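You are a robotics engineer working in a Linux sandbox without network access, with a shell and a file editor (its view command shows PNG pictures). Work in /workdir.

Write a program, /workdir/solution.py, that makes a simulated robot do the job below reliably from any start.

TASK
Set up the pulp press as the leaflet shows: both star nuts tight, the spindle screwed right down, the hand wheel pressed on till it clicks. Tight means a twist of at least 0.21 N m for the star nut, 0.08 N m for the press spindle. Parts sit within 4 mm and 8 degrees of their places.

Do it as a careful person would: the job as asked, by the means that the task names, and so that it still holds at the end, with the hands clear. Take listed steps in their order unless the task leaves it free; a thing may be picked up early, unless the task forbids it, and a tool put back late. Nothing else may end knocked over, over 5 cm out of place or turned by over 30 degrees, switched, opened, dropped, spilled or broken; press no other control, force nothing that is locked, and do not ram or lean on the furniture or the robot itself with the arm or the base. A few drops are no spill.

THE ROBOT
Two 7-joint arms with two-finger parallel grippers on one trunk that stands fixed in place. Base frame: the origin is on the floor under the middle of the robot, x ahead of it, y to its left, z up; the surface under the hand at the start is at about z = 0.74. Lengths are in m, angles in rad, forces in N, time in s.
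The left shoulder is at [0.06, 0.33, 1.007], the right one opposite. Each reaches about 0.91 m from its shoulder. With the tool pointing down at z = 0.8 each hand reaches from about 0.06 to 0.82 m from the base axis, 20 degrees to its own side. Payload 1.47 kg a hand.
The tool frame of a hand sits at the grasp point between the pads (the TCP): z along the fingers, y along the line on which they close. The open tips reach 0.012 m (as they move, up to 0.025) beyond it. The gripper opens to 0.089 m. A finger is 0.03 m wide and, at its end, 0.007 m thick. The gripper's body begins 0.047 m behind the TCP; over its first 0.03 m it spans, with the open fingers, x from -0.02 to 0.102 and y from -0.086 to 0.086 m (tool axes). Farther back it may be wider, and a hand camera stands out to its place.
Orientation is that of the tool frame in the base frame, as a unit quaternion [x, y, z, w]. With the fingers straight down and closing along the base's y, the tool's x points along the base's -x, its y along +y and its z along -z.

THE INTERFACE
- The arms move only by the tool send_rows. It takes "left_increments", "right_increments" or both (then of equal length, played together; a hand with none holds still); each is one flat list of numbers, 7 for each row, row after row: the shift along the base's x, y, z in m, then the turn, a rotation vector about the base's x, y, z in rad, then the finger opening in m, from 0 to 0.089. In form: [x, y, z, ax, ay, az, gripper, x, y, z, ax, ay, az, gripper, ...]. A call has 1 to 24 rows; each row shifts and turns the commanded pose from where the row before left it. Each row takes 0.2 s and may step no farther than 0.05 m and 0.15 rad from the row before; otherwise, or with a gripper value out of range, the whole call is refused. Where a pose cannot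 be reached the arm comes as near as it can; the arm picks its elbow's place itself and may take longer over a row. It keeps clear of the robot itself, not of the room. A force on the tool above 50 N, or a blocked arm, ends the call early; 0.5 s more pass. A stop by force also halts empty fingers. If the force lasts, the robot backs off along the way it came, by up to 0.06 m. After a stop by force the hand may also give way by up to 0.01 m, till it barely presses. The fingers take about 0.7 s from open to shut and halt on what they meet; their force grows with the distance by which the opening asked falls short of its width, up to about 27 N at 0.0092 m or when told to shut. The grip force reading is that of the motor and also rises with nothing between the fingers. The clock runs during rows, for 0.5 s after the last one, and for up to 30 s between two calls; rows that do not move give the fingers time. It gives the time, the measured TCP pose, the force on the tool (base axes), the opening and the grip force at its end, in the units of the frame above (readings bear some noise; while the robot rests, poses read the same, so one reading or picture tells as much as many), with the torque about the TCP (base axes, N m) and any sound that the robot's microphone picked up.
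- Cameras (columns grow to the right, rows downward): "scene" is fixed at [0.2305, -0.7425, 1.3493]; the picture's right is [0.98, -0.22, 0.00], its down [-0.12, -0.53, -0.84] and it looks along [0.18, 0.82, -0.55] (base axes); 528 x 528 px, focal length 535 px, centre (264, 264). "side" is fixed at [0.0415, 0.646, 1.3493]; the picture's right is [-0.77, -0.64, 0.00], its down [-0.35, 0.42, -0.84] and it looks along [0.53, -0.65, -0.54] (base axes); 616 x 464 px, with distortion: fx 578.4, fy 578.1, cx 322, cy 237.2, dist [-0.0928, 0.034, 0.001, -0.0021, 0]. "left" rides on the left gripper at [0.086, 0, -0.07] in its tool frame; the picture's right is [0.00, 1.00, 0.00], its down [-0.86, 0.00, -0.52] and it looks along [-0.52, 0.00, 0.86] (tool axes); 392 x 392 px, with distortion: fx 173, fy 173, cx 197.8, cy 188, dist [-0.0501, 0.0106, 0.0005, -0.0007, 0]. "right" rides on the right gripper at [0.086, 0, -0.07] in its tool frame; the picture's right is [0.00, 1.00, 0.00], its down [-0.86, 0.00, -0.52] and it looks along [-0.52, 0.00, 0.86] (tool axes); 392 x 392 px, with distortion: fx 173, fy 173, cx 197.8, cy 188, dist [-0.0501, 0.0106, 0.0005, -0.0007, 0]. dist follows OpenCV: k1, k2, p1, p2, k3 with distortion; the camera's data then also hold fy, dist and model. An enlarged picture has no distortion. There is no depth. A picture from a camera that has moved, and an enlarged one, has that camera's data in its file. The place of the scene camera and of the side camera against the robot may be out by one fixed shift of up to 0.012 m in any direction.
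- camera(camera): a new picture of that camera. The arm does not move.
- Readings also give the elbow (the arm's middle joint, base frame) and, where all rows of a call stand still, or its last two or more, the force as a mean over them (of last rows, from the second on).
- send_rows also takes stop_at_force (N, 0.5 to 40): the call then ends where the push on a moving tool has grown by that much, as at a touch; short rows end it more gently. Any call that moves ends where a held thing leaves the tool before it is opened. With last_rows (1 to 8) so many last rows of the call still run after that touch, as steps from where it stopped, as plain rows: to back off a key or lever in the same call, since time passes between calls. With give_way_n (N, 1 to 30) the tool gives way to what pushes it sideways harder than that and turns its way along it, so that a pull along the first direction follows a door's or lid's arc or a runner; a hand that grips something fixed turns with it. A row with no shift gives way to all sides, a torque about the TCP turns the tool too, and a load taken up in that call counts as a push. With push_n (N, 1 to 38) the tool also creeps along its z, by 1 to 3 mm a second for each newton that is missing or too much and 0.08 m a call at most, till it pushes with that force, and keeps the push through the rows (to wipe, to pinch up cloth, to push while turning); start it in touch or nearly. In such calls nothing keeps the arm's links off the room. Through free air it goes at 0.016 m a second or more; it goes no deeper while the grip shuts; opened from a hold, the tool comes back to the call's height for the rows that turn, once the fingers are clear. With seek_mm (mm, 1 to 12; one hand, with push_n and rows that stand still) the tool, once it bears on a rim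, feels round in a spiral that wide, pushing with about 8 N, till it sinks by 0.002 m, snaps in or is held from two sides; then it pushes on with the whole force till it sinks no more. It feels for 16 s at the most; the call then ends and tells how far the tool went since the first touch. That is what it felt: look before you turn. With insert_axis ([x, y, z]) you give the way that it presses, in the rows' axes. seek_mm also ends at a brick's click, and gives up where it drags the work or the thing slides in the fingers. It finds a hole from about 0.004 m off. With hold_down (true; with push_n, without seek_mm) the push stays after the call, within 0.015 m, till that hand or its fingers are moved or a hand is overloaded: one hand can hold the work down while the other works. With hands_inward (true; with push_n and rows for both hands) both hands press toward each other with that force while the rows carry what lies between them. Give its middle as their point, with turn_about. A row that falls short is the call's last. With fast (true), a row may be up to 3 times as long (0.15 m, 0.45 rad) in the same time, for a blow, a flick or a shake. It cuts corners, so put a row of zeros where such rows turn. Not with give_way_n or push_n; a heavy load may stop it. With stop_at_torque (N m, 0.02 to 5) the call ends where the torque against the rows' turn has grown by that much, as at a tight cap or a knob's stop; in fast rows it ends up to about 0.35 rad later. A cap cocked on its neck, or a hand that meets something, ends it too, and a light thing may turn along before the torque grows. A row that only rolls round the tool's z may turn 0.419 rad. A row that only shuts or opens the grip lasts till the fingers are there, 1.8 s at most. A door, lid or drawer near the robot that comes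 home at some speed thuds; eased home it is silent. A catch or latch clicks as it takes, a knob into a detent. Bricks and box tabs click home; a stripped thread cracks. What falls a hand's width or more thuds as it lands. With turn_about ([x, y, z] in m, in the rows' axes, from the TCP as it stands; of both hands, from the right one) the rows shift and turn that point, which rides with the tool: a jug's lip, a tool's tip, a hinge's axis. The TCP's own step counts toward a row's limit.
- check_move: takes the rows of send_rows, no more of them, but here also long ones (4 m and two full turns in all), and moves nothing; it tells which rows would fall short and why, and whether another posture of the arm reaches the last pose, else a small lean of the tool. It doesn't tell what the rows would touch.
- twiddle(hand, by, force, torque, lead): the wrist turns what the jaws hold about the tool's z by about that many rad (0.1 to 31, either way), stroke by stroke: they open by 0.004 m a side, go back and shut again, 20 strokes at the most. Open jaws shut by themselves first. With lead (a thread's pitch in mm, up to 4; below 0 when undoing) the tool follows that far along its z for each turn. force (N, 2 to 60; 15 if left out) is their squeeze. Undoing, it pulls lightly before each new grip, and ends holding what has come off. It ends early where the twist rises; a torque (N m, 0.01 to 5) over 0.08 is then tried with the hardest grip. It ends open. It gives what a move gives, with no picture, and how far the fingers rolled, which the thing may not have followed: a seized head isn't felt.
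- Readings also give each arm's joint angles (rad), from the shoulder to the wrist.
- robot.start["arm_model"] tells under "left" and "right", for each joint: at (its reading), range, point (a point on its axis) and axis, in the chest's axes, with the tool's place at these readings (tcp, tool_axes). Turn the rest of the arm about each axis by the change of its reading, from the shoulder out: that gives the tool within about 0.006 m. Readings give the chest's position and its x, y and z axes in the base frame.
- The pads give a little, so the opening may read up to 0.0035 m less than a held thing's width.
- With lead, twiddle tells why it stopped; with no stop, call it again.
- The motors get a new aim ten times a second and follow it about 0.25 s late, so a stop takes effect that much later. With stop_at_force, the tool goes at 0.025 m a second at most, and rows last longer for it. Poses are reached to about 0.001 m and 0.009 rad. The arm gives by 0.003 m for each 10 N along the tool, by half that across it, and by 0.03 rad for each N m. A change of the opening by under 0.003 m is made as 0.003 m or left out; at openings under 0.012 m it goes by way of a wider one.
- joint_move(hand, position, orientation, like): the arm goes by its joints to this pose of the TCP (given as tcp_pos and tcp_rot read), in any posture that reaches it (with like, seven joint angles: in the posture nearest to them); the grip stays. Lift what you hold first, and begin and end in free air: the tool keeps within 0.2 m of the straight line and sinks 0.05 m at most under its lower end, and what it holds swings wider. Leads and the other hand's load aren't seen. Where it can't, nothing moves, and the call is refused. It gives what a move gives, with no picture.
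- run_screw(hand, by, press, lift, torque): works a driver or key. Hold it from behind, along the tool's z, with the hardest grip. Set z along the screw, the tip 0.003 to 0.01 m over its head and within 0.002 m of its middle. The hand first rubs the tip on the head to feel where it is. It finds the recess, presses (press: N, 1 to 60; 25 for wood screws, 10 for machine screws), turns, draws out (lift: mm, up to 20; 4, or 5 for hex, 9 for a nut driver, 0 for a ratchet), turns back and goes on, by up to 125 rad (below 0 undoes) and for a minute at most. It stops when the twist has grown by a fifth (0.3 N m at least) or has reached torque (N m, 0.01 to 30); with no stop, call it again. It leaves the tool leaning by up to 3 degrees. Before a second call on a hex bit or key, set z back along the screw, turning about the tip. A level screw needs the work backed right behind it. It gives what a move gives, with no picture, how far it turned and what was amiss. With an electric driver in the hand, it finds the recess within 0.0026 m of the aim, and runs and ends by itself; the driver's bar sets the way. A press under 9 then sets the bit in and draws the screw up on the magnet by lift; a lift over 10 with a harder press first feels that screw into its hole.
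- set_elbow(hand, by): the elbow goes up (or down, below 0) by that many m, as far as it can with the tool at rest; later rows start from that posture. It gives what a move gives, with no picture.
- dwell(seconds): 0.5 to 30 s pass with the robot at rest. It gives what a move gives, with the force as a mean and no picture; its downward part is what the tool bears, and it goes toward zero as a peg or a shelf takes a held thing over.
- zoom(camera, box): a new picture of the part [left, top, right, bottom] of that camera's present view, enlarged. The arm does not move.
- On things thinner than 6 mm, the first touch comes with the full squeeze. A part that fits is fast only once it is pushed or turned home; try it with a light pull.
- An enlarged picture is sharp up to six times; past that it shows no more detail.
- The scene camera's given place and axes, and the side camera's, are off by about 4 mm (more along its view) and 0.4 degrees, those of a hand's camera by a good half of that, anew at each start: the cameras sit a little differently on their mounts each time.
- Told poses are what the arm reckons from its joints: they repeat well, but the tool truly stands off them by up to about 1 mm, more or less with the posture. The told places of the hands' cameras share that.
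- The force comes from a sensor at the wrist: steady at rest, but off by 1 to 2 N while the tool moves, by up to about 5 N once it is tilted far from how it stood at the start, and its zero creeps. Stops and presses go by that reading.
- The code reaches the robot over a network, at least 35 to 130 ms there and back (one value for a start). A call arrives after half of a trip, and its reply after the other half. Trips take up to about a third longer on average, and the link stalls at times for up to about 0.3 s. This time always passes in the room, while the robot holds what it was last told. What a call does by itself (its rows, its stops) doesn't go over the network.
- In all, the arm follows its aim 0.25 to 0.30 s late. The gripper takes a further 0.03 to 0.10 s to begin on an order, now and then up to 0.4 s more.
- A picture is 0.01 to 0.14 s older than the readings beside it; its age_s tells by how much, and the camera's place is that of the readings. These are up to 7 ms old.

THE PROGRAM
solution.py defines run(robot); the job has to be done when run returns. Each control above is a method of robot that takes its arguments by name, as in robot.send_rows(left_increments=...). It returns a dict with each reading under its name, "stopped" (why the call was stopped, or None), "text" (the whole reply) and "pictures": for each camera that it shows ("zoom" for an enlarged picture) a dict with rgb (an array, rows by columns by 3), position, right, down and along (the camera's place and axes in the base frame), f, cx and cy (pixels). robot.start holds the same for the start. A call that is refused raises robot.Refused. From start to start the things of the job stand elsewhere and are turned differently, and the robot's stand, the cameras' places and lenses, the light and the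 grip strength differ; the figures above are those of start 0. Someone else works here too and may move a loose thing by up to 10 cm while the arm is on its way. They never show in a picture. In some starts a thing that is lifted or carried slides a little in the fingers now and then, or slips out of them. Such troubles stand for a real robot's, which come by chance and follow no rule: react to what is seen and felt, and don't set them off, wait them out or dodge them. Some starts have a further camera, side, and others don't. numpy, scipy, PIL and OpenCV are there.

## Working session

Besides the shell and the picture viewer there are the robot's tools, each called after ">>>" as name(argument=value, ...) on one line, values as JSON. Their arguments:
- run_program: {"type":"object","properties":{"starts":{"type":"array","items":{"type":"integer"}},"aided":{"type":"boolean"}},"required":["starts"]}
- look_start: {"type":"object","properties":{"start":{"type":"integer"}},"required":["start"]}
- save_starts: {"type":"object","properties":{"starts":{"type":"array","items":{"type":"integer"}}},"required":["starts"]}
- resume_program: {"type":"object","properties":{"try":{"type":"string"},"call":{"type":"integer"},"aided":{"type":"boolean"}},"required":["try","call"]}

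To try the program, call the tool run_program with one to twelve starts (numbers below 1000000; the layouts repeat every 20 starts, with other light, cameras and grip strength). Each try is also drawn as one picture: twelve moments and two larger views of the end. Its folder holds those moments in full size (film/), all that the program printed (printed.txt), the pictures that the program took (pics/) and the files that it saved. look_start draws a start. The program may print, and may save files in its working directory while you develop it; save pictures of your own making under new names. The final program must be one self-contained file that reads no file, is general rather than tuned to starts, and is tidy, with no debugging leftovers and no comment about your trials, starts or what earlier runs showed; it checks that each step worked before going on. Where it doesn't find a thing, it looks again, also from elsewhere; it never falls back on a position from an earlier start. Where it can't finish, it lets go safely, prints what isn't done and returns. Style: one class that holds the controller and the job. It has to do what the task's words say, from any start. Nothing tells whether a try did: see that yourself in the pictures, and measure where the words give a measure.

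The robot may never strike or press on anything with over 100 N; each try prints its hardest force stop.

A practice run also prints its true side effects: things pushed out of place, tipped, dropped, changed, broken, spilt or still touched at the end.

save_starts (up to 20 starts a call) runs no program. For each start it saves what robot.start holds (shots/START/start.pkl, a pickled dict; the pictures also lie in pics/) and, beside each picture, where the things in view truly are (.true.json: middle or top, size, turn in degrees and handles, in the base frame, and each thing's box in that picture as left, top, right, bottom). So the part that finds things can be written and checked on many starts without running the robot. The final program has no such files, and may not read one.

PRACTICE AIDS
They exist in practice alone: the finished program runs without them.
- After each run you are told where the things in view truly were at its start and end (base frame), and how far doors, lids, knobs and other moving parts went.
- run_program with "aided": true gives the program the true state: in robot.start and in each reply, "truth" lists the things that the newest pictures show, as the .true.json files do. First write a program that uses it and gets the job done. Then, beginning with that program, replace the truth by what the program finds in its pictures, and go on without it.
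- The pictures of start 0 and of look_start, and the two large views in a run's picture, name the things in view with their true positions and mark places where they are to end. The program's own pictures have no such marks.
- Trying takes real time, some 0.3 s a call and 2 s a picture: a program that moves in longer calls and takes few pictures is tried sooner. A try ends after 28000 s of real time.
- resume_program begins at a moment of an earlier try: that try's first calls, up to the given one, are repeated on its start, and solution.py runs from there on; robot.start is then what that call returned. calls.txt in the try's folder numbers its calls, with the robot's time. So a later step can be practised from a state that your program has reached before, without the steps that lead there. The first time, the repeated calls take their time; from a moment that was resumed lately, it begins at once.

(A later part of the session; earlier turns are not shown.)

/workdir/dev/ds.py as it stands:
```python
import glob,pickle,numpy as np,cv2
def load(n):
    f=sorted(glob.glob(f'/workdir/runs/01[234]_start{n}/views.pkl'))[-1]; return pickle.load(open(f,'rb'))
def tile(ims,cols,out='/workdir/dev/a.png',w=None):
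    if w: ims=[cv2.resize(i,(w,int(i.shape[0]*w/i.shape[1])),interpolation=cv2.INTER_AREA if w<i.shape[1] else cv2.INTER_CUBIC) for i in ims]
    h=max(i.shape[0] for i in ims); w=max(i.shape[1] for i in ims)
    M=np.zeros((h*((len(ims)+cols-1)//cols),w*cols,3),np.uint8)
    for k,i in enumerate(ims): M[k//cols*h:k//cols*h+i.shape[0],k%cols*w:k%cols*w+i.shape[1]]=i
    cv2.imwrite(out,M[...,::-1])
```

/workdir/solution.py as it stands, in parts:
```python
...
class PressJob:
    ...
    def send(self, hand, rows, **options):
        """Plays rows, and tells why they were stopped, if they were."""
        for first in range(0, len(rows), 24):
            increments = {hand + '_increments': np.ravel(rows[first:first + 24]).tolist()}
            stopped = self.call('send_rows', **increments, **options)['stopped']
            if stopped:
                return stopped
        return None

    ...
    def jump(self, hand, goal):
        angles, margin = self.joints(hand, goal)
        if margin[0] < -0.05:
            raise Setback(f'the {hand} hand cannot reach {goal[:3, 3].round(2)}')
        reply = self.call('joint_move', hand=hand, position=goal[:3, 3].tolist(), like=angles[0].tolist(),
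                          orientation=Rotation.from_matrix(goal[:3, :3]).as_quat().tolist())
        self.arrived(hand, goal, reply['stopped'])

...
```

```bash
cd /workdir && sed -n 1260,1545p solution.py
```

```text
        """Lowers the load till it bears on something and sinks no more; tells how high it then is over its seat."""
        hand, goal = plan.hand, seat @ inv(plan.held)
        self.move(hand, shifted(goal, (0, 0, entry + 0.006)), 0.015, exact=True)
        for ledge in sorted(ledges, reverse=True):
            if self.tool(hand)[2, 3] > goal[2, 3] + ledge:
                self.glide(hand, shifted(goal, (0, 0, ledge + 0.003)), 0.003, stop_at_force=7)
                self.stir(hand)
        for _ in range(4):
            height = self.tool(hand)[2, 3]
            stopped = self.glide(hand, shifted(goal, (0, 0, -0.004)), 0.003, stop_at_force=7)
            if not stopped or height - self.tool(hand)[2, 3] < 0.0005:
                break
        self.check_hold(plan)
        return self.tool(hand)[2, 3] - goal[2, 3]

    def release(self, item, plan):
        hand = plan.hand
        item.pose = self.tool(hand) @ plan.held
        item.shape = looks(item.kind, item.pose)
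        self.grip(hand, plan.width + 0.01)
        self.load = None
        self.move(hand, shifted(self.tool(hand), (0, 0, 0.04)), 0.015)

    def set_down(self, item, plan, place):
        self.bring(item, plan, shifted(place, (0, 0, 0.05)))
        self.lower(plan, place, 0.03)
        self.release(item, plan)

    def recover(self):
        """Gets back to empty hands in free air; what is still held goes back where it came from."""
        try:
            if self.load:
                self.check_hold(self.load.plan)
                self.set_down(self.load.item, self.load.plan, self.load.home)
        except Setback:
            if self.load:
                hand = self.load.plan.hand
                self.glide(hand, shifted(self.tool(hand), (0, 0, -0.3)), 0.004, stop_at_force=7)
                self.grip(hand, self.width(hand) + 0.01)
        self.load = None
        for hand in set(HANDS) - self.parked:
            if self.width(hand) > self.opening[hand] + 0.002:
                self.grip(hand, self.width(hand) + 0.01)
            self.rise(hand)

    # ------------------------------------------------------------ the steps

    def plan_shunt(self, item, step):
        """A way to lay a part on an open spot, turned so that it can be taken from there for fitting."""
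        seats, home, prices = self.free_seats(item, item.pose), item.pose, []
        for item.pose in seats:
            onward = self.plan_step(item, step)
            prices.append(onward.cost if onward else np.inf)
        item.pose, width = home, HOLDS[item.kind].width
        plans = [self.plan(item, self.grasps(item), width, seats, 0.05, prices)]
        if item.kind == 'spindle' and lies(item.pose):
            plans.append(self.plan(item, self.face_grasps(item), COLLAR, seats, 0.05, prices))
        for rank, sites in enumerate(SPARE_SITES.get(item.kind, []), 1):
            plans.append(self.plan(item, self.upright_grasps(item, sites), width, seats, 0.05, np.add(prices, rank)))
        return min(filter(None, plans), key=lambda plan: plan.cost, default=None)

    def stand_up(self, item):
        """Sets a part that has toppled on its foot again, or so nearly that it tips onto it."""
        axis = item.pose[:3, 2]
        hinge = np.cross(axis, (0, 0, 1)) / norm(axis[:2])
        leans = np.array([0, 0.2, 0.4])
        seats = [self.free_seats(item, pose(turn=hinge * (np.arccos(axis[2]) - lean)) @ item.pose) for lean in leans]
        plan = self.plan(item, self.grasps(item), HOLDS[item.kind].width, np.concatenate(seats), 0.05,
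                         np.repeat(3 * leans, len(seats[0])))
        plan = plan or self.plan(item, self.grasps(item), HOLDS[item.kind].width,
                                 self.free_seats(item, item.pose), 0.05)
        if not plan:
            raise Setback(f'the {item.kind} has toppled and cannot be stood up')
        self.shunt(item, plan)

    def shunt(self, item, plan):
        self.pick(item, plan)
        self.set_down(item, plan, plan.seat)
        self.inspect(item)

    def plan_step(self, item, step):
        period = item.shape.period if item.kind in ('pan', 'beam') else TURN / 24
        seat = self.seat_on(self.host(step), step)
        seats = np.array([seat @ spin(yaw) for yaw in np.arange(0, TURN - 0.01, period)])
        return self.plan(item, self.grasps(item), HOLDS[item.kind].width, seats, step.sight)

    def fit_part(self, item, step):
        """Takes a part, puts it on its seat and makes sure that it sits there."""
        for _ in range(2):
            if lies(item.pose) and item.kind not in SLENDER:
                self.stand_up(item)
        plan = self.plan_step(item, step)
        if not plan or plan.cost > 7:
            detour = self.plan_shunt(item, step)
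            if detour and (not plan or detour.cost + 1 < plan.cost):
                self.shunt(item, detour)
                plan = self.plan_step(item, step)
        if not plan:
            raise Setback(f'the {item.kind} cannot be brought to its place')
        self.pick(item, plan)
        vantage, ledges = self.vantage(item, plan, step), step.ledges
        self.bring(item, plan, vantage)
        for _ in range(3):
            self.see_load(item, plan)
            seat = self.see_seat(item, plan, step)
            above = shifted(seat, (0, 0, step.sight))
            if norm((vantage - above)[:3, 3]) > 0.015:
                self.move(plan.hand, above @ inv(plan.held), 0.02)
            stall = self.lower(plan, seat, step.entry, ledges)
            if stall < 0.0035:
                self.release(item, plan)
                self.check_seat(item, plan.hand, seat)
                return
            ledges = *step.ledges, min(stall + 0.001, step.entry)
            self.move(plan.hand, above @ inv(plan.held), 0.008)
            self.move(plan.hand, vantage @ inv(plan.held), 0.02, exact=True)
            self.check_hold(plan)
        self.shunned.append((plan.hand, plan.seat @ inv(plan.held)))
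        raise Setback(f'the {item.kind} does not go down')

    def check_seat(self, item, hand, seat):
        """Looks from two sides whether a part that was let go sits on its seat."""
        points, middle = apply(seat, item.shape.skin), seat[:3, 3]
        views = [self.look(hand, points)]
        roll = wrapped(yaw_of(self.tool(hand)) - yaw_of(self.lookout(hand, middle, 0, 1)))
        self.travel(hand, self.lookout(hand, middle, roll - 2.2 * np.sign(roll), max(0.96, middle[2] + 0.08)))
        views.append(self.look(hand, points))
        guesses = [seat @ spin(turn) for turn in np.arange(3) * TURN / 18] if item.kind == 'nut' else [seat]
        guesses = [shifted(guess, (0, 0, high)) for high in (0, 0.004, 0.009, 0.015, -0.005) for guess in guesses]
        seen = self.best_fit(item.kind, guesses + hereabouts(item.pose), views, (0.003, 0.003, 0.003, 0.05, 0.05, 0.2),
                             screens=self.screens(item))
        miss = seen.pose[:3, 3] - middle
        if seen.quality > 0.45:
            item.pose = seen.pose
        if seen.quality < 0.45 or norm(miss[:2]) > 0.0035 or abs(miss[2]) > 0.003 or lean_of(seen.pose) > 0.1:
            raise Setback(f'the {item.kind} does not sit as it should')
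        item.pose, item.placed = spin(yaw_of(seen.pose), (*seen.pose[:2, 3], middle[2])), True

    def stroke(self, item, hand, arc, sink):
        """Grips and turns along the arc while sinking; gives the angle turned and whether the twist rose."""
        thread = THREADS[item.kind]
        path = [shifted(tool, (0, 0, -share * sink)) for tool, share in zip(arc, np.linspace(0, 1, len(arc)))]
        self.grip(hand, 0)
        if abs(self.width(hand) - HOLDS[item.kind].width) > 0.0035:
            raise Setback(f'the {item.kind} is not between the fingers')
        rows = self.arc_rows(hand, path, 0.41 if item.turned < thread.free else 0.07)
        stopped = self.send(hand, rows, stop_at_torque=thread.touch)
        return (yaw_of(arc[0]) - yaw_of(self.tool(hand)) + 0.2) % TURN - 0.2, bool(stopped)

    def arc_rows(self, hand, path, pace):
        """Rows along poses that lie round one upright axis, each of at most that angle."""
        upright = lean_of(path[0]) < 0.03
        every = int((min(pace, 0.4) if upright else min(pace, 0.14)) / (TURN / 72)) or 1
        path = list(path[:-1:every]) + [path[-1]]
        return self.rows_through(hand, path, turn=min(pace, 0.41) if upright else min(pace, 0.14))

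    def screw(self, item):
        """Turns a nut or the spindle down, stroke by stroke, till it is tight."""
        thread, width = THREADS[item.kind], HOLDS[item.kind].width

        def depth():
            return min(item.turned * thread.lead, thread.travel)

        top = shifted(item.pose, (0, 0, depth()))
        hand, arc = self.plan_strokes(item, top, thread.travel)
        self.travel(hand, shifted(arc[0], (0, 0, 0.045)), width + 0.012)
        seen = self.fit(item, [self.look(hand, surface(item))], (0.001, 0.001, 0, 0, 0, 0.1),
                        screens=self.screens(item))
        arc = shifted(arc, (seen.pose - item.pose)[:3, 3] * (seen.quality > 0.5))
        firm, limit = 0, item.turned + 3 * TURN + 1.5 * thread.travel / thread.lead
        while firm < thread.proofs:
            if item.turned > limit:
                raise Setback(f'the {item.kind} does not get tight')
            start = shifted(arc, (0, 0, -depth()))
            self.move(hand, start[0], 0.005, exact=True)
            sink = min((len(arc) - 1) * TURN / 72 * thread.lead, thread.travel - depth())
            angle, stopped = self.stroke(item, hand, start, sink)
            item.turned += angle
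            item.pose = shifted(top, (0, 0, -depth()))
            self.swing_back(hand, start, width)
            while stopped and firm < thread.proofs:
                self.move(hand, shifted(arc[0], (0, 0, -depth())), 0.005, exact=True)
                stopped = self.tighten(hand, item, arc)
                firm = firm + 1 if stopped else 0
                self.swing_back(hand, start, width)
        item.pose = shifted(top, (0, 0, -thread.travel))
        self.move(hand, shifted(self.tool(hand), (0, 0, 0.05)), 0.015)

    def swing_back(self, hand, arc, width):
        self.grip(hand, width + 0.012)
        here = self.tool(hand)
        index = np.abs(wrapped(yaw_of(arc) - yaw_of(here))).argmin()
        if index:
            self.send(hand, self.arc_rows(hand, arc[index::-1], 0.41))

    def tighten(self, hand, item, arc):
        """Turns on by small steps with the full grip; tells whether the twist asked for was felt."""
        thread, axis = THREADS[item.kind], item.pose[:3, 3]
        rest = self.twist(hand, axis)
        self.grip(hand, 0)
        twists = []
        for _ in range(int(min(thread.sweep, (len(arc) - 1) * TURN / 72) / thread.nudge)):
            here = self.tool(hand)
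            self.glide(hand, spin(-thread.nudge, axis) @ shifted(here, -axis))
            twists.append(self.twist(hand, axis) - rest)
            if min(twists[-2:]) > thread.most and len(twists) > 1:
                break
        return max(twists) > thread.tight and np.mean(twists[-5:]) > thread.tight / 3

    def twist(self, hand, axis):
        """The torque on the tool about the upright through a point."""
        lever = self.tool(hand)[:3, 3] - axis
        return (self.now[hand + '_wrist_torque'] + np.cross(lever, self.now[hand + '_force']))[2]

    def press_home(self, item):
        """Presses on the wheel's hub with the shut fingers till it clicks."""
        hub = apply(item.pose, (0, 0, 0.015))
        tools = np.array([self.pinch(hub, yaw, tilt, 0) for tilt in (0, 0.12, -0.12, 0.24, -0.24)
                          for yaw in np.arange(24) * TURN / 24])
        costs = np.array([self.strain(hand, tools, 0, self.obstacles(item), self.raised(tools)) for hand in HANDS])
        if not np.isfinite(costs.min()):
            raise Setback('the hand wheel is out of reach')
        hand, tool = HANDS[costs.min(1).argmin()], tools[costs.min(0).argmin()]
        self.travel(hand, shifted(tool, (0, 0, 0.03)), 0)
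        self.grip(hand, 0)
        self.move(hand, shifted(tool, (0, 0, 0.005)), 0.01, exact=True)
        self.send(hand, [[0] * 7] * 24, push_n=38)
        self.move(hand, shifted(tool, (0, 0, 0.04)), 0.015)
        if not self.clicked:
            raise Setback('the hand wheel did not click')

    def place(self, step):
        """Does one step of the leaflet, with fresh tries after a setback."""
        item, self.clicked, self.doubts = None, False, []
        for attempt in range(10):
            try:
                if 'seat' in self.doubts:
                    self.review()
                if not any(item is known for known in self.things):
                    loose = [other for other in self.things if other.kind == step.kind and not other.placed]
                    item = loose[0] if loose else self.search_table(step.kind, 0.02 * (attempt % 3 - 1))
                if attempt or item.kind == 'spindle':
                    self.inspect(item)
                if not item.placed:
                    self.fit_part(item, step)
                if step.kind in THREADS:
                    self.screw(item)
                if step.kind == 'wheel' and not self.clicked:
                    self.press_home(item)
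                return True
            except (Setback, ValueError) as setback:
                print(f'{step.kind}: {setback}')
                self.recover()
        return False

    def prepare(self):
        """Finds the things, looking again from other places if it has to."""
        for hand in HANDS:
            self.rise(hand)
        for shift in (0, 0.03, -0.03):
            try:
                self.take_stock(shift)
                return True
            except (Setback, ValueError) as setback:
                print(setback)
        return False

    def work(self):
        """Does the steps in their order, takes the hands clear and tells what is left undone."""
        left = list(STEPS)
        try:
            if self.prepare():
                while left and self.place(left[0]):
                    left.pop(0)
            for hand in HANDS:
                self.park(hand)
        except Setback as setback:
            print(setback)
        print('Not done: ' + ', '.join(step.kind for step in left) if left else 'The press is set up.')


def run(robot):
    PressJob(robot).work()
```

>>> run_program(starts=[115,116,118,119])

```text
start 115: the program ran to its end; ended at 1145 s after 709 calls; force stops 0; side effects: none; picture: runs/036_start115/film.png
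truly, at the start (base frame, m): press stand middle [0.4, 0.123, 0.824], turned -88.0 degrees; catch cup middle [0.352, 0.267, 0.76], turned -17.0 degrees; spouted pan middle [0.543, 0.327, 0.752], turned -40.0 degrees; pulp basket middle [0.565, 0.083, 0.77], turned -160.0 degrees; pressing plate middle [0.383, 0.35, 0.755], turned -92.0 degrees; press column middle [0.577, -0.083, 0.793], turned -108.0 degrees; press column middle [0.52, -0.064, 0.793], turned -108.0 degrees; press beam middle [0.249, 0.09, 0.749], turned -100.0 degrees; star nut middle [0.319, -0.015, 0.749], turned -151.0 degrees; star nut middle [0.227, -0.142, 0.749], turned -147.0 degrees; press spindle middle [0.466, 0.014, 0.752], turned 95.0 degrees; hand wheel middle [0.358, -0.109, 0.748], turned 93.0 degrees; kale shot bottle middle [0.33, -0.245, 0.78], turned -95.0 degrees; ginger shot bottle middle [0.41, -0.245, 0.78], turned -85.0 degrees; beet shot bottle middle [0.49, -0.245, 0.78], turned -75.0 degrees; carrot shot bottle middle [0.33, -0.32, 0.78], turned -100.0 degrees
truly, at the end (base frame, m): press stand middle [0.399, 0.123, 0.824], turned -88.0 degrees; catch cup middle [0.342, 0.12, 0.765], turned -105.0 degrees; spouted pan middle [0.414, 0.123, 0.802], turned -88.0 degrees; pulp basket middle [0.429, 0.124, 0.824], turned -129.0 degrees; pressing plate middle [0.429, 0.124, 0.849], turned -28.0 degrees; press column middle [0.432, 0.051, 0.833], turned -121.0 degrees; press column middle [0.426, 0.197, 0.833], turned 132.0 degrees; press beam middle [0.429, 0.124, 0.885], turned -88.0 degrees; star nut middle [0.431, 0.051, 0.901], turned 101.0 degrees; star nut middle [0.425, 0.197, 0.901], turned -82.0 degrees; press spindle middle [0.429, 0.124, 0.898], turned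 -144.0 degrees; hand wheel middle [0.429, 0.124, 0.927], turned 145.0 degrees; carrot shot bottle middle [0.33, -0.32, 0.78], turned -100.0 degrees; shot rack middle [0.42, -0.48, 0.757], turned -90.0 degrees; pear shot bottle middle [0.41, -0.32, 0.78], turned -90.0 degrees; kale shot bottle middle [0.33, -0.245, 0.78], turned -95.0 degrees
The press is set up.

start 116: the program ran to its end; ended at 1111 s after 718 calls; force stops 0; side effects: none; picture: runs/036_start116/film.png
truly, at the start (base frame, m): press stand middle [0.438, 0.0, 0.824], turned -84.0 degrees; catch cup middle [0.238, 0.256, 0.76], turned -108.0 degrees; spouted pan middle [0.508, 0.215, 0.752], turned -75.0 degrees; pulp basket middle [0.352, 0.259, 0.77], turned -94.0 degrees; pressing plate middle [0.258, 0.146, 0.755], turned -94.0 degrees; press column middle [0.532, -0.182, 0.793], turned -100.0 degrees; press column middle [0.473, -0.171, 0.793], turned -100.0 degrees; press beam middle [0.281, -0.004, 0.749], turned -78.0 degrees; star nut middle [0.322, -0.135, 0.749], turned 76.0 degrees; star nut middle [0.305, -0.185, 0.749], turned -94.0 degrees; press spindle middle [0.392, -0.164, 0.762], turned 75.0 degrees; hand wheel middle [0.274, -0.265, 0.748], turned 78.0 degrees; peg board middle [0.473, -0.171, 0.76], turned -100.0 degrees; ginger shot bottle middle [0.41, -0.345, 0.78], turned -85.0 degrees; beet shot bottle middle [0.49, -0.345, 0.78], turned -75.0 degrees; kale shot bottle middle [0.33, -0.345, 0.78], turned -95.0 degrees
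truly, at the end (base frame, m): press stand middle [0.439, 0.0, 0.824], turned -84.0 degrees; catch cup middle [0.382, -0.007, 0.765], turned 127.0 degrees; spouted pan middle [0.453, 0.001, 0.802], turned -84.0 degrees; pulp basket middle [0.468, 0.003, 0.824], turned -60.0 degrees; pressing plate middle [0.468, 0.004, 0.849], turned -104.0 degrees; press column middle [0.46, 0.076, 0.833], turned 157.0 degrees; press column middle [0.476, -0.069, 0.833], turned -17.0 degrees; press beam middle [0.468, 0.003, 0.885], turned -83.0 degrees; star nut middle [0.476, -0.069, 0.901], turned 56.0 degrees; star nut middle [0.459, 0.076, 0.901], turned 130.0 degrees; press spindle middle [0.468, 0.003, 0.898], turned 75.0 degrees; hand wheel middle [0.468, 0.003, 0.927], turned -127.0 degrees; carrot shot bottle middle [0.33, -0.42, 0.78], turned -100.0 degrees; kale shot bottle middle [0.33, -0.345, 0.78], turned -95.0 degrees; pear shot bottle middle [0.41, -0.42, 0.78], turned -90.0 degrees; ginger shot bottle middle [0.41, -0.345, 0.78], turned -85.0 degrees
The press is set up.

start 118: the program ran to its end; ended at 1152 s after 682 calls; force stops 0; side effects: none; picture: runs/036_start118/film.png
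truly, at the start (base frame, m): press stand middle [0.453, 0.12, 0.824], turned -90.0 degrees; catch cup middle [0.273, 0.369, 0.76], turned -92.0 degrees; spouted pan middle [0.548, 0.326, 0.752], turned -34.0 degrees; pulp basket middle [0.403, 0.343, 0.77], turned -94.0 degrees; pressing plate middle [0.293, 0.244, 0.755], turned -94.0 degrees; press column middle [0.613, -0.057, 0.793], turned -96.0 degrees; press column middle [0.553, -0.051, 0.793], turned -96.0 degrees; press beam middle [0.305, 0.09, 0.749], turned -104.0 degrees; star nut middle [0.417, -0.058, 0.749], turned 75.0 degrees; star nut middle [0.321, -0.055, 0.749], turned 94.0 degrees; press spindle middle [0.579, -0.008, 0.752], turned 4.0 degrees; hand wheel middle [0.391, -0.158, 0.748], turned 153.0 degrees; kale shot bottle middle [0.38, -0.245, 0.78], turned -95.0 degrees; ginger shot bottle middle [0.46, -0.245, 0.78], turned -85.0 degrees; peg board middle [0.553, -0.051, 0.76], turned -96.0 degrees; beet shot bottle middle [0.54, -0.245, 0.78], turned -75.0 degrees
truly, at the end (base frame, m): press stand middle [0.453, 0.12, 0.824], turned -90.0 degrees; catch cup middle [0.395, 0.12, 0.765], turned 133.0 degrees; spouted pan middle [0.467, 0.119, 0.802], turned -90.0 degrees; pulp basket middle [0.482, 0.12, 0.824], turned -94.0 degrees; pressing plate middle [0.482, 0.119, 0.849], turned -125.0 degrees; press column middle [0.482, 0.047, 0.833], turned -137.0 degrees; press column middle [0.482, 0.193, 0.833], turned 29.0 degrees; press beam middle [0.482, 0.121, 0.885], turned 90.0 degrees; star nut middle [0.482, 0.047, 0.901], turned 153.0 degrees; star nut middle [0.482, 0.193, 0.901], turned 128.0 degrees; press spindle middle [0.482, 0.121, 0.898], turned 79.0 degrees;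 hand wheel middle [0.482, 0.121, 0.927], turned -176.0 degrees; carrot shot bottle middle [0.38, -0.32, 0.78], turned -100.0 degrees; shot rack middle [0.47, -0.48, 0.757], turned -90.0 degrees; kale shot bottle middle [0.38, -0.245, 0.78], turned -95.0 degrees; pear shot bottle middle [0.46, -0.32, 0.78], turned -90.0 degrees
The press is set up.

start 119: the program ran to its end; ended at 1250 s after 815 calls; force stops 0; side effects: none; picture: runs/036_start119/film.png
truly, at the start (base frame, m): press stand middle [0.382, 0.113, 0.824], turned -95.0 degrees; catch cup middle [0.229, 0.371, 0.76], turned -105.0 degrees; spouted pan middle [0.47, 0.29, 0.752], turned -100.0 degrees; pulp basket middle [0.334, 0.363, 0.77], turned -88.0 degrees; pressing plate middle [0.238, 0.268, 0.755], turned -96.0 degrees; press column middle [0.513, -0.074, 0.793], turned -105.0 degrees; press column middle [0.455, -0.058, 0.793], turned -105.0 degrees; press beam middle [0.24, 0.065, 0.749], turned -85.0 degrees; star nut middle [0.319, -0.018, 0.749], turned 87.0 degrees; star nut middle [0.254, -0.068, 0.749], turned -18.0 degrees; press spindle middle [0.369, -0.115, 0.752], turned 44.0 degrees; hand wheel middle [0.411, -0.163, 0.748], turned -95.0 degrees; peg board middle [0.455, -0.058, 0.76], turned -105.0 degrees; ginger shot bottle middle [0.41, -0.245, 0.78], turned -85.0 degrees; kale shot bottle middle [0.33, -0.245, 0.78], turned -95.0 degrees; beet shot bottle middle [0.49, -0.245, 0.78], turned -75.0 degrees
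truly, at the end (base frame, m): press stand middle [0.382, 0.113, 0.824], turned -95.0 degrees; catch cup middle [0.326, 0.121, 0.765], turned 97.0 degrees; spouted pan middle [0.397, 0.111, 0.802], turned -94.0 degrees; pulp basket middle [0.412, 0.109, 0.824], turned 72.0 degrees; pressing plate middle [0.413, 0.108, 0.849], turned -146.0 degrees; press column middle [0.418, 0.183, 0.833], turned -171.0 degrees; press column middle [0.404, 0.037, 0.833], turned -35.0 degrees; press beam middle [0.411, 0.11, 0.885], turned 84.0 degrees; star nut middle [0.404, 0.037, 0.901], turned 124.0 degrees; star nut middle [0.418, 0.183, 0.901], turned -176.0 degrees; press spindle middle [0.411, 0.11, 0.898], turned -162.0 degrees; hand wheel middle [0.411, 0.11, 0.927], turned -26.0 degrees; carrot shot bottle middle [0.33, -0.32, 0.78], turned -100.0 degrees; shot rack middle [0.42, -0.48, 0.757], turned -90.0 degrees; pear shot bottle middle [0.41, -0.32, 0.78], turned -90.0 degrees; kale shot bottle middle [0.33, -0.245, 0.78], turned -95.0 degrees
cup: the cup has moved
cup: the cup has moved
cup: the cup is not where it seemed to be
cup: the left hand did not get there (stopped in row 9 (left hand): the force on the tool changed by as much as was asked; the commanded pose now lies on the row's line, as far along as the tool got)
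cup: the cup is not where it seemed to be
The press is set up.
```

```bash
cd /workdir && md5sum solution.py dev/bak/final_034.py runs/036_start119/solution.py && for p in "left the tool" "does not hold" "force on the tool changed" "does not sit in the fingers" "does not sit as it should" "has moved\|not where" "The press is set up" "Not done"; do echo "$p: $(cat runs/03[456]_*/printed.txt | grep -c "$p") times in $(grep -l "$p" runs/03[456]_*/printed.txt | wc -l) tries"; done; echo "tries with any setback: $(grep -l ':' runs/03[456]_*/printed.txt | wc -l)"
```

```text
7f2f1e414825153f2017af6534afe631  solution.py
7f2f1e414825153f2017af6534afe631  dev/bak/final_034.py
7f2f1e414825153f2017af6534afe631  runs/036_start119/solution.py
left the tool: 8 times in 4 tries
does not hold: 2 times in 2 tries
force on the tool changed: 3 times in 3 tries
does not sit in the fingers: 4 times in 2 tries
does not sit as it should: 2 times in 1 tries
has moved\|not where: 4 times in 1 tries
The press is set up: 20 times in 20 tries
Not done: 0 times in 0 tries
tries with any setback: 11
```

View /workdir/runs/036_start119/film.png

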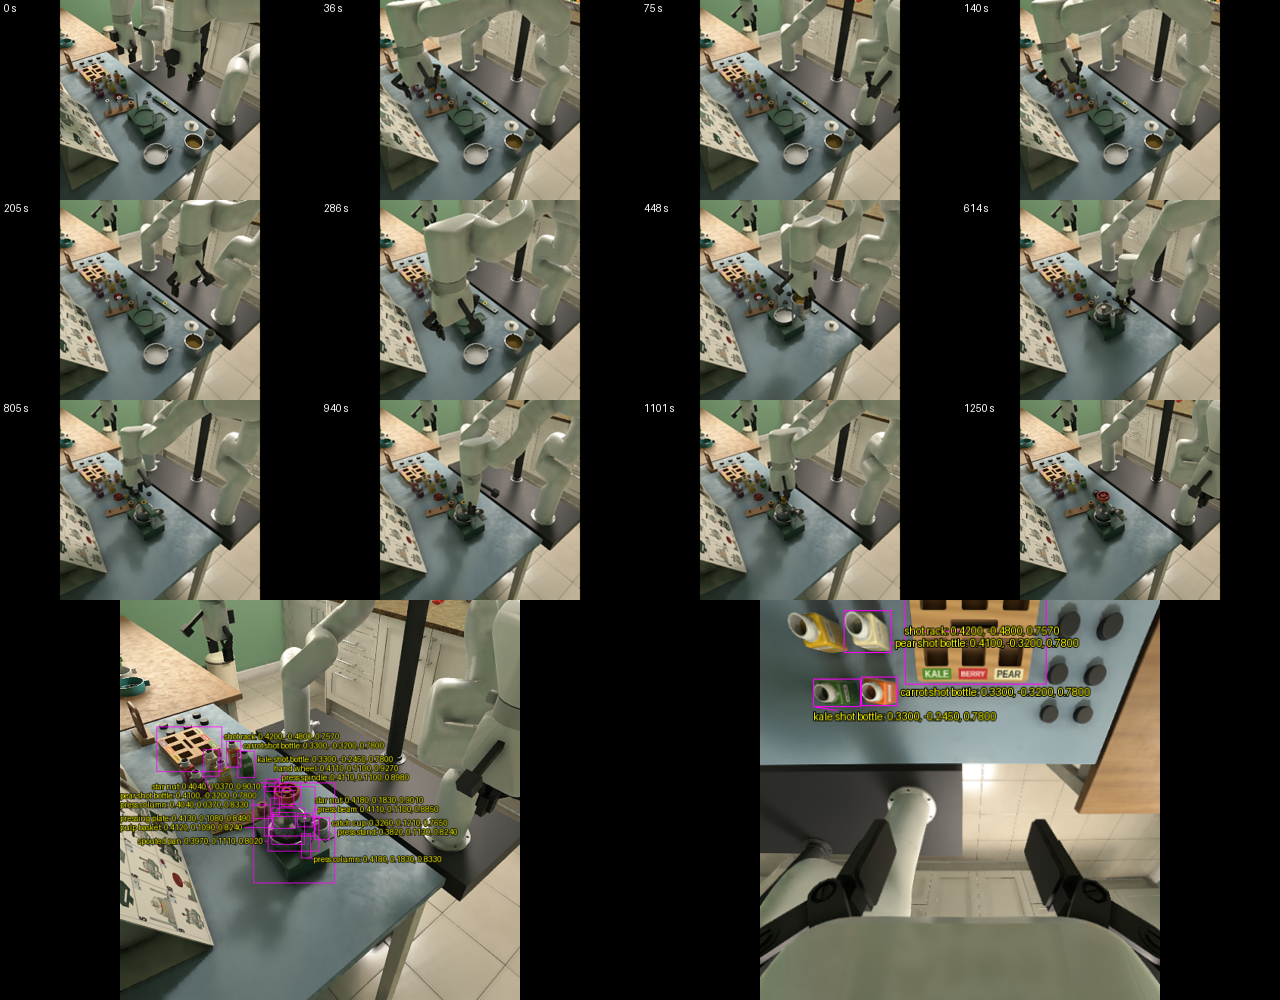

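```bash
cd /workdir && ls runs/036_start119/pics | grep png | head -90 | tr '\n' ' '; echo; awk '{printf "%s:%s:%s ", $1,$2,$4} NR==215{exit}' runs/036_start119/calls.txt | sed 's/send_rows/r/g; s/joint_move/J/g; s/zoom/Z/g'; echo; cat dev/m.py; sed -n 662,695p solution.py
```

```text
000_left.png 000_right.png 000_scene.png 000_side.png 006_zoom.png 007_zoom.png 012_zoom.png 013_zoom.png 017_zoom.png 018_zoom.png 023_zoom.png 024_zoom.png 031_zoom.png 032_zoom.png 036_zoom.png 037_zoom.png 042_zoom.png 043_zoom.png 047_zoom.png 049_zoom.png 054_zoom.png 059_zoom.png 065_zoom.png 070_zoom.png 078_zoom.png 082_zoom.png 088_zoom.png 093_zoom.png 101_zoom.png 102_zoom.png 106_zoom.png 107_zoom.png 112_zoom.png 113_zoom.png 117_zoom.png 118_zoom.png 123_zoom.png 129_zoom.png 134_zoom.png 140_zoom.png 146_zoom.png 151_zoom.png 157_zoom.png 161_zoom.png 166_zoom.png 167_zoom.png 171_zoom.png 172_zoom.png 176_zoom.png 177_zoom.png 182_zoom.png 183_zoom.png 188_zoom.png 193_zoom.png 199_zoom.png 207_zoom.png 212_zoom.png 218_zoom.png 222_zoom.png 226_zoom.png 227_zoom.png 232_zoom.png 233_zoom.png 237_zoom.png 238_zoom.png 242_zoom.png 243_zoom.png 248_zoom.png 253_zoom.png 258_zoom.png 263_zoom.png 267_zoom.png 273_zoom.png 278_zoom.png 289_zoom.png 290_zoom.png 297_zoom.png 303_zoom.png 308_zoom.png 319_zoom.png 320_zoom.png 329_zoom.png 335_zoom.png 340_zoom.png 353_zoom.png 354_zoom.png 361_zoom.png 366_zoom.png 372_zoom.png 382_zoom.png 
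1:3.0:J 2:8.4:J 3:9.2:r 4:10.0:r 5:10.1:Z 6:10.2:Z 7:11.9:J 8:12.8:r 9:13.6:r 10:13.7:Z 11:13.7:Z 12:15.8:J 13:17.4:r 14:18.2:r 15:18.3:Z 16:18.4:Z 17:20.1:J 18:20.9:r 19:21.7:r 20:21.8:Z 21:21.9:Z 22:25.9:J 23:29.2:J 24:30.0:r 25:30.9:r 26:30.9:Z 27:31.0:Z 28:32.8:J 29:33.6:r 30:34.4:r 31:34.5:Z 32:34.5:Z 33:36.0:J 34:36.8:r 35:37.6:r 36:37.6:Z 37:37.7:Z 38:39.3:J 39:40.1:r 40:40.9:r 41:41.0:Z 42:41.1:Z 43:53.7:J 44:54.5:r 45:55.4:r 46:55.5:Z 47:58.1:J 48:58.9:r 49:59.7:r 50:59.8:Z 51:60.6:r 52:63.2:J 53:64.0:r 54:64.9:r 55:64.9:Z 56:67.6:J 57:68.6:r 58:69.4:r 59:69.5:Z 60:71.2:r 61:75.4:J 62:79.5:J 63:80.3:r 64:81.2:r 65:81.2:Z 66:83.9:J 67:84.7:r 68:85.5:r 69:85.6:Z 70:86.4:r 71:89.0:J 72:89.8:r 73:90.7:r 74:90.7:Z 75:93.3:J 76:94.2:r 77:95.1:r 78:95.1:Z 79:126.0:r 80:128.8:J 81:132.2:J 82:133.0:r 83:133.8:r 84:133.9:Z 85:134.0:Z 86:136.6:J 87:137.4:r 88:138.2:r 89:138.3:Z 90:138.4:Z 91:139.6:J 92:140.5:r 93:142.1:r 94:142.2:Z 95:142.2:Z 96:143.9:J 97:144.7:r 98:145.5:r 99:145.6:Z 100:145.7:Z 101:152.2:J 102:153.4:r 103:155.0:r 104:155.1:Z 105:156.3:r 106:160.1:J 107:161.0:r 108:161.8:r 109:161.8:Z 110:162.7:r 111:166.6:J 112:167.4:r 113:168.2:r 114:168.3:Z 115:170.8:r 116:173.1:J 117:174.3:r 118:175.1:r 119:175.2:Z 120:176.4:r 121:178.1:J 122:179.5:r 123:180.3:r 124:180.4:Z 125:181.2:r 126:185.1:J 127:186.0:r 128:186.8:r 129:186.8:Z 130:188.0:r 131:193.7:J 132:194.5:r 133:195.4:r 134:195.4:Z 135:199.4:J 136:200.2:r 137:201.0:r 138:201.1:Z 139:204.8:J 140:205.7:r 141:206.5:r 142:206.6:Z 143:206.6:Z 144:209.1:J 145:209.9:r 146:210.7:r 147:210.8:Z 148:210.8:Z 149:212.2:J 150:213.1:r 151:214.7:r 152:214.8:Z 153:214.9:Z 154:217.2:J 155:218.0:r 156:218.8:r 157:218.9:Z 158:218.9:Z 159:227.7:J 160:228.5:r 161:229.3:r 162:229.4:Z 163:230.2:r 164:234.2:J 165:235.2:r 166:236.0:r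 167:236.0:Z 168:238.7:r 169:241.8:J 170:243.9:r 171:244.7:r 172:244.7:Z 173:246.0:r 174:248.4:r 175:250.9:r 176:253.2:J 177:254.5:r 178:255.3:r 179:255.4:Z 180:256.2:r 181:260.2:J 182:261.2:r 183:262.1:r 184:262.1:Z 185:264.2:r 186:269.9:J 187:271.6:r 188:272.4:r 189:272.4:Z 190:276.4:J 191:277.3:r 192:278.1:r 193:278.2:Z 194:282.2:J 195:283.1:r 196:283.9:r 197:284.0:Z 198:284.1:Z 199:285.8:J 200:286.6:r 201:287.5:r 202:287.5:Z 203:287.6:Z 204:288.9:J 205:289.7:r 206:290.6:r 207:290.6:Z 208:290.7:Z 209:292.4:J 210:293.3:r 211:294.1:r 212:294.2:Z 213:294.2:Z 214:302.1:J 215:302.9:r 
import sys,glob,cv2; sys.path.insert(0,'/workdir/dev')
from ds import tile
fs=[f for a in sys.argv[3:] for f in sorted(glob.glob(a))]
tile([cv2.imread(f)[...,::-1] for f in fs],int(sys.argv[1]),w=int(sys.argv[2]))
    def poses_at(places, yaws, rest):
        poses = np.tile([spin(yaw) @ rest for yaw in yaws], (len(places), 1, 1, 1))
        poses[..., :3, 3] += places[:, None]
        return poses.reshape(-1, 4, 4)

    def screens(self, *apart):
        """The things that may hide others."""
        return [(item.pose, item.shape.solids) for item in self.things if not any(item is own for own in apart)]

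    def confirm(self, guess, views, apart=None):
        """Fits a thing that rests on something, and rates it by both its edges and its colours."""
        slack = (0.003, 0.003, 0.002, 0.1, 0.1, 0.1) if lies(guess.pose) else (0.003, 0.003, 0, 0, 0, 0.1)
        points = apply(guess.pose, guess.shape.edges[:, 0])
        views = [view for view in views if self.open_pixels(view, points)[2].mean() > 0.5] or views
        seen = self.fit(guess, views, slack, screens=self.screens(apart))
        seen.quality = np.sqrt(seen.quality * self.match(seen.shape, seen.pose[None], views)[0])
        if lies(seen.pose):
            for where, solids in self.screens(apart):
                seen.quality *= max(1 - 3 * within(apply(inv(where), surface(seen)), solids, 0.002).mean(), 0)
        return seen

    def taken(self, guess, apart):
        """Whether a supposed thing would be inside or over one that is known."""
        heart = apply(guess.pose, guess.shape.colours[0][1]).mean(0)
        for other in self.things:
            if other is not apart and (other.kind != 'peg board' or guess.kind not in ('column', 'spindle', 'nut')):
                if norm(surface(other)[:, :2] - heart[:2], axis=1).min() < 0.006:
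                    return True
        return any(ghost.kind == guess.kind and norm((ghost.pose - guess.pose)[:2, 3]) < 0.01 for ghost in self.ghosts)

    def find(self, kind, views, low, high, count=1, apart=None, toppled=True):
        """Things of a kind in the pictures that are not known ones, the surest first."""
        self.mask(views, apart)
        rests = [*SHAPES[kind].rests, *(TOPPLED[kind].rests if toppled and kind in TOPPLED else [])]
```

```bash
cd /workdir && P=runs/036_start119/pics; python dev/m.py 6 230 $P/031_zoom.png $P/032_zoom.png $P/036_zoom.png $P/037_zoom.png $P/123_zoom.png $P/129_zoom.png $P/134_zoom.png $P/140_zoom.png $P/146_zoom.png $P/151_zoom.png $P/157_zoom.png $P/161_zoom.png $P/166_zoom.png $P/167_zoom.png $P/188_zoom.png $P/193_zoom.png $P/199_zoom.png $P/207_zoom.png $P/212_zoom.png $P/218_zoom.png $P/222_zoom.png $P/226_zoom.png $P/227_zoom.png $P/248_zoom.png; cat runs/036_start119/pics/123_zoom.json | head -40; cat dev/ds.py | head -80
```

```text
{"position": [0.624, 0.3121, 0.8891], "right": [0.9734, 0.1116, 0.2001], "down": [-0.1334, -0.434, 0.891], "along": [0.1863, -0.894, -0.4075], "f": 732.7, "cx": 307.9, "cy": 518.9, "age_s": 0.032}import glob,pickle,numpy as np,cv2
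def load(n):
    f=sorted(glob.glob(f'/workdir/runs/01[234]_start{n}/views.pkl'))[-1]; return pickle.load(open(f,'rb'))
def tile(ims,cols,out='/workdir/dev/a.png',w=None):
    if w: ims=[cv2.resize(i,(w,int(i.shape[0]*w/i.shape[1])),interpolation=cv2.INTER_AREA if w<i.shape[1] else cv2.INTER_CUBIC) for i in ims]
    h=max(i.shape[0] for i in ims); w=max(i.shape[1] for i in ims)
    M=np.zeros((h*((len(ims)+cols-1)//cols),w*cols,3),np.uint8)
    for k,i in enumerate(ims): M[k//cols*h:k//cols*h+i.shape[0],k%cols*w:k%cols*w+i.shape[1]]=i
    cv2.imwrite(out,M[...,::-1])
```

View /workdir/dev/a.png

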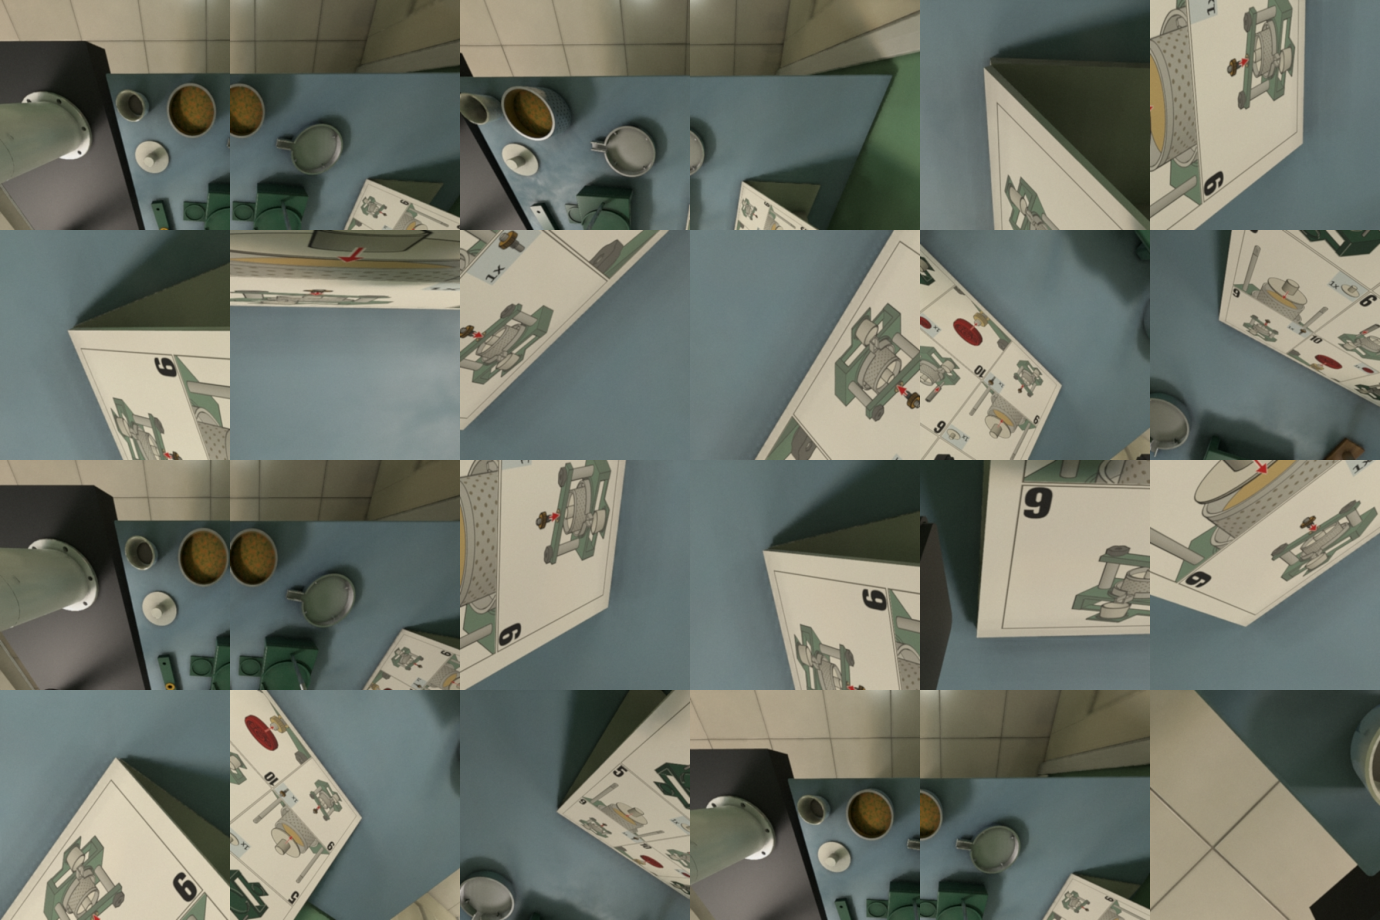

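```bash
cd /workdir && cat dev/tail.py | head -120; ls dev shots | tr '\n' ' '; ls -d runs/*/views.pkl | wc -l; du -sh runs; df -h . | tail -1
```

```text
import time, pickle, os
np.set_printoptions(precision=4, suppress=True, linewidth=200)
NAME={'press stand':'stand','catch cup':'cup','spouted pan':'pan','pulp basket':'basket','pressing plate':'plate','press column':'column','press beam':'beam','star nut':'nut','press spindle':'spindle','hand wheel':'wheel','peg board':'peg board'}
class Dev(PressJob):
    n=0; truth=[]; ncall=0
    def log(s,*a):
        open('log.txt','a').write(f"[{s.ncall} {s.now['time_s']:.0f}] "+' '.join(map(str,a))+'\n')
    def call(s,control,**k):
        s.ncall+=1
        r=super().call(control,**k)
        if r.get('truth'): s.truth=r['truth']
        x=[l for l in r['text'].split('\n') if re.match('heard|stopped|note|warn',l) or 'reach' in l or 'short' in l or 'felt' in l]
        if x or r['stopped']: s.log('   ',control,{a:b for a,b in k.items() if 'incr' not in a and a not in('like','orientation','position')},re.sub('; the commanded.*|the force on the tool changed by as much as was asked','',str(x))[:200])
        return r
    def snap(s,hand,box):
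        p=s.call('zoom',camera=hand,box=[float(e) for e in box])['pictures']['zoom']
        a=(hand,p['rgb'],s.camera_pose(p),p['f'],(p['cx'],p['cy']),s.tool(hand),s.width(hand))
        v=s.make_view(*a); v.rgb=p['rgb']; v.id=s.ncall
        with open('views.pkl','ab') as f: pickle.dump(dict(id=s.ncall,args=(a[0],cv2.imencode('.png',a[1])[1],*a[2:]),err=s.camera_error[hand],table=dict(s.table_colour),things=[(t.kind,t.pose,t.placed) for t in s.things],truth=s.truth),f)
        return v
    def off(s,it):
        c=apply(it.pose,{'stand':(0,-.029,.084),'rods':(0,-.029,.084),'pan':(0,-.015,.012),'spindle':(0,0,-.013),'cup':(0,0,.02),'basket':(0,0,.03),'plate':(0,0,.015),'column':(0,0,.043),'beam':(0,0,.0095),'nut':(0,0,.009),'wheel':(0,0,.008)}.get(it.kind,(0,0,.02)))
        T=[t for t in s.truth if NAME.get(t['name'])==it.kind.replace('rods','stand')]
        if not T: return ''
        t=min(T,key=lambda t:norm(c-t['centre'])); return f"off {((c-t['centre'])*1000).round(1)} tilt {t['tilt']}"
    tag=''; chosen=None
    def best_fit(s,*a,**k): s.chosen=super().best_fit(*a,**k); return s.chosen
    def vantage(s,item,plan,step):
        r=super().vantage(item,plan,step); d=(r-plan.seat)[:2,3]
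        if norm(d)>.001: s.log('vantage',(d*1e3).round())
        return r
    def last_look(s,*a): return s.traced('last',super().last_look,*a)
    def review(s): return s.traced('review',super().review)
    def fit(s,item,views,slack,*a,**k):
        r=super().fit(item,views,slack,*a,**k)
        if s.tag: s.fits.append((item,r,views))
        return r
    def traced(s,tag,f,*a):
        s.tag=tag; s.fits=[]
        try: return f(*a)
        finally:
            s.tag=''
            if s.fits:
                g,r,vs=max(s.fits,key=lambda x:x[1].quality+(tag!='look' and x[1] is s.chosen)); g0=s.fits[0][0] if tag in('load','seat','check','last') else g
                s.log(tag,r.kind,'q %.2f'%r.quality,r.pose[:3,3],'d',((r.pose-g0.pose)[:3,3]*1000).round(1),'rot',np.degrees(turn_between(g0.pose,r.pose)).round(1),s.off(r))
                for v in vs[:2]:
                    im=cv2.resize(v.rgb,None,fx=1.25,fy=1.25,interpolation=cv2.INTER_CUBIC)
                    for u in s.project(v,apply(r.pose,s.outline(r.shape,apply(inv(r.pose),s.eye(v)[:3,3]))[:,0])):
                        if abs(u).max()<1e4: cv2.circle(im,(int(u[0]*20-8),int(u[1]*20-8)),18,(255,0,255),-1,cv2.LINE_AA,4)
                    cv2.putText(im,f'{v.id} {tag} {r.kind} {r.quality:.2f}',(4,18),0,.6,(255,255,0),2)
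                    cv2.imwrite(f'f{v.id:04d}_{tag}_{r.kind}.jpg',im[...,::-1])
    def see_load(s,*a): return s.traced('load',super().see_load,*a)
    def see_seat(s,*a): return s.traced('seat',super().see_seat,*a)
    def check_seat(s,*a): return s.traced('check',super().check_seat,*a)
    def recheck(s,*a): return s.traced('look',super().recheck,*a)
    def take_stock(s,*a):
        super().take_stock(*a); s.log('cal',{h:(e*1000).round(1) for h,e in s.camera_error.items()})
        s.log('stock',[(t.kind,round(float(t.quality),2),t.pose[:3,3].round(3).tolist()) for t in s.things]); s.keep()
    def keep(s):
        pickle.dump({k:v for k,v in s.__dict__.items() if k in('opening','camera_error','table_colour','clutter','parked')}|dict(things=[(t.kind,t.pose,t.placed) for t in s.things],ncall=s.ncall,done=s.done,skip=s.done),open(f'state{s.ncall}.pkl','wb'))
    def pick(s,item,plan):
        d=lambda T:int(np.degrees(np.arccos(np.clip(-T[2,2],-1,1)))+.5)
        s.log('PICK',item.kind,plan.hand,'w',plan.width,'tilt',d(item.pose@inv(plan.held)),d(plan.seat@inv(plan.held)),'cost %.1f'%plan.cost,item.pose[:3,3],'->',plan.seat[:3,3])
        try: super().pick(item,plan)
        finally: s.log('  width',s.width(plan.hand))
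    def lower(s,plan,seat,entry,ledges=()):
        r=super().lower(plan,seat,entry,ledges); s.log('lower',r<.0035,np.round(ledges,3),'miss',((s.tool(plan.hand)@plan.held-seat)[:3,3]*1000).round(1),'F',s.now[plan.hand+'_force']); return r
    def stroke(s,item,hand,arc,*a):
        r=super().stroke(item,hand,arc,*a); s.log('stroke',hand,len(arc),'%.2f'%r[0],r[1],'z',s.tool(hand)[2,3],'F',s.now[hand+'_force'],'T',s.now[hand+'_wrist_torque'],'w',s.width(hand)); return r
    def twist(s,*a):
        r=super().twist(*a); s.tw.append(round(float(r),2)); return r
    def tighten(s,*a):
        s.tw=[]; r=super().tighten(*a); s.log('tighten',r,s.tw,s.width(a[0])); return r
    def recover(s):
        import sys; s.log('SETBACK',str(sys.exc_info()[1])[:90]); super().recover()
    done=0; skip=0
    def place(s,step):
        if s.skip>0: s.skip-=1; return True
        s.log('STEP',step.kind); s.keep(); r=super().place(step); s.done+=1; return r
    def prepare(s):
        f='/workdir/dev/resume.pkl'
        if s.now['time_s']>0:
            d=pickle.load(open(f,'rb')); s.things=[]
            for k,p,pl in d.pop('things'): t=thing(k,p); t.placed=pl; s.things.append(t)
            s.__dict__.update(d); return True
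        return super().prepare()

def run(robot):
    if not robot.start['pictures']:
        for h in HANDS: robot.start['pictures'][h]=robot.camera(camera=h)['pictures'][h]
    j=Dev(robot); t=time.time()
    try: j.work()
    finally: j.log('END real %.0f'%(time.time()-t))
dev: a.png b.png bak base.py base_dev.py build.sh cache.py cal.pkl cen.py cen2.py collect.py core.py ds.py e0.pkl e1.py e10.py e2.py e3.py e4.py e5.py e6.py e7.py e8.py e9.py ed.py lay.py m.py m_left.png m_right.png m_scene.png m_side.png mc.py mc1.txt mc2.txt metro.py mont.py notes.md o1.py o1.txt o10.py o11.py o12.py o2.py o2.txt o3.py o4.py o5.py o6.py o7.py o8.py o9.py o9a.txt o9b.txt off.py p1.py p2.py pk.py probe.py qL.pkl rect.py resume.pkl s.sh show.py st.py t1.py t10.py t11.py t2.py t3.py t4.py t5.py t6.py t7.py t8.py t9.py tail.py topple.py vt.py worlds0.pkl worlds1.pkl  shots: 0 1 10 11 12 13 14 15 16 17 18 19 2 3 4 5 6 7 8 9 92
4.3G	runs
/dev/vda        252G  5.8G   76G   8% /
```

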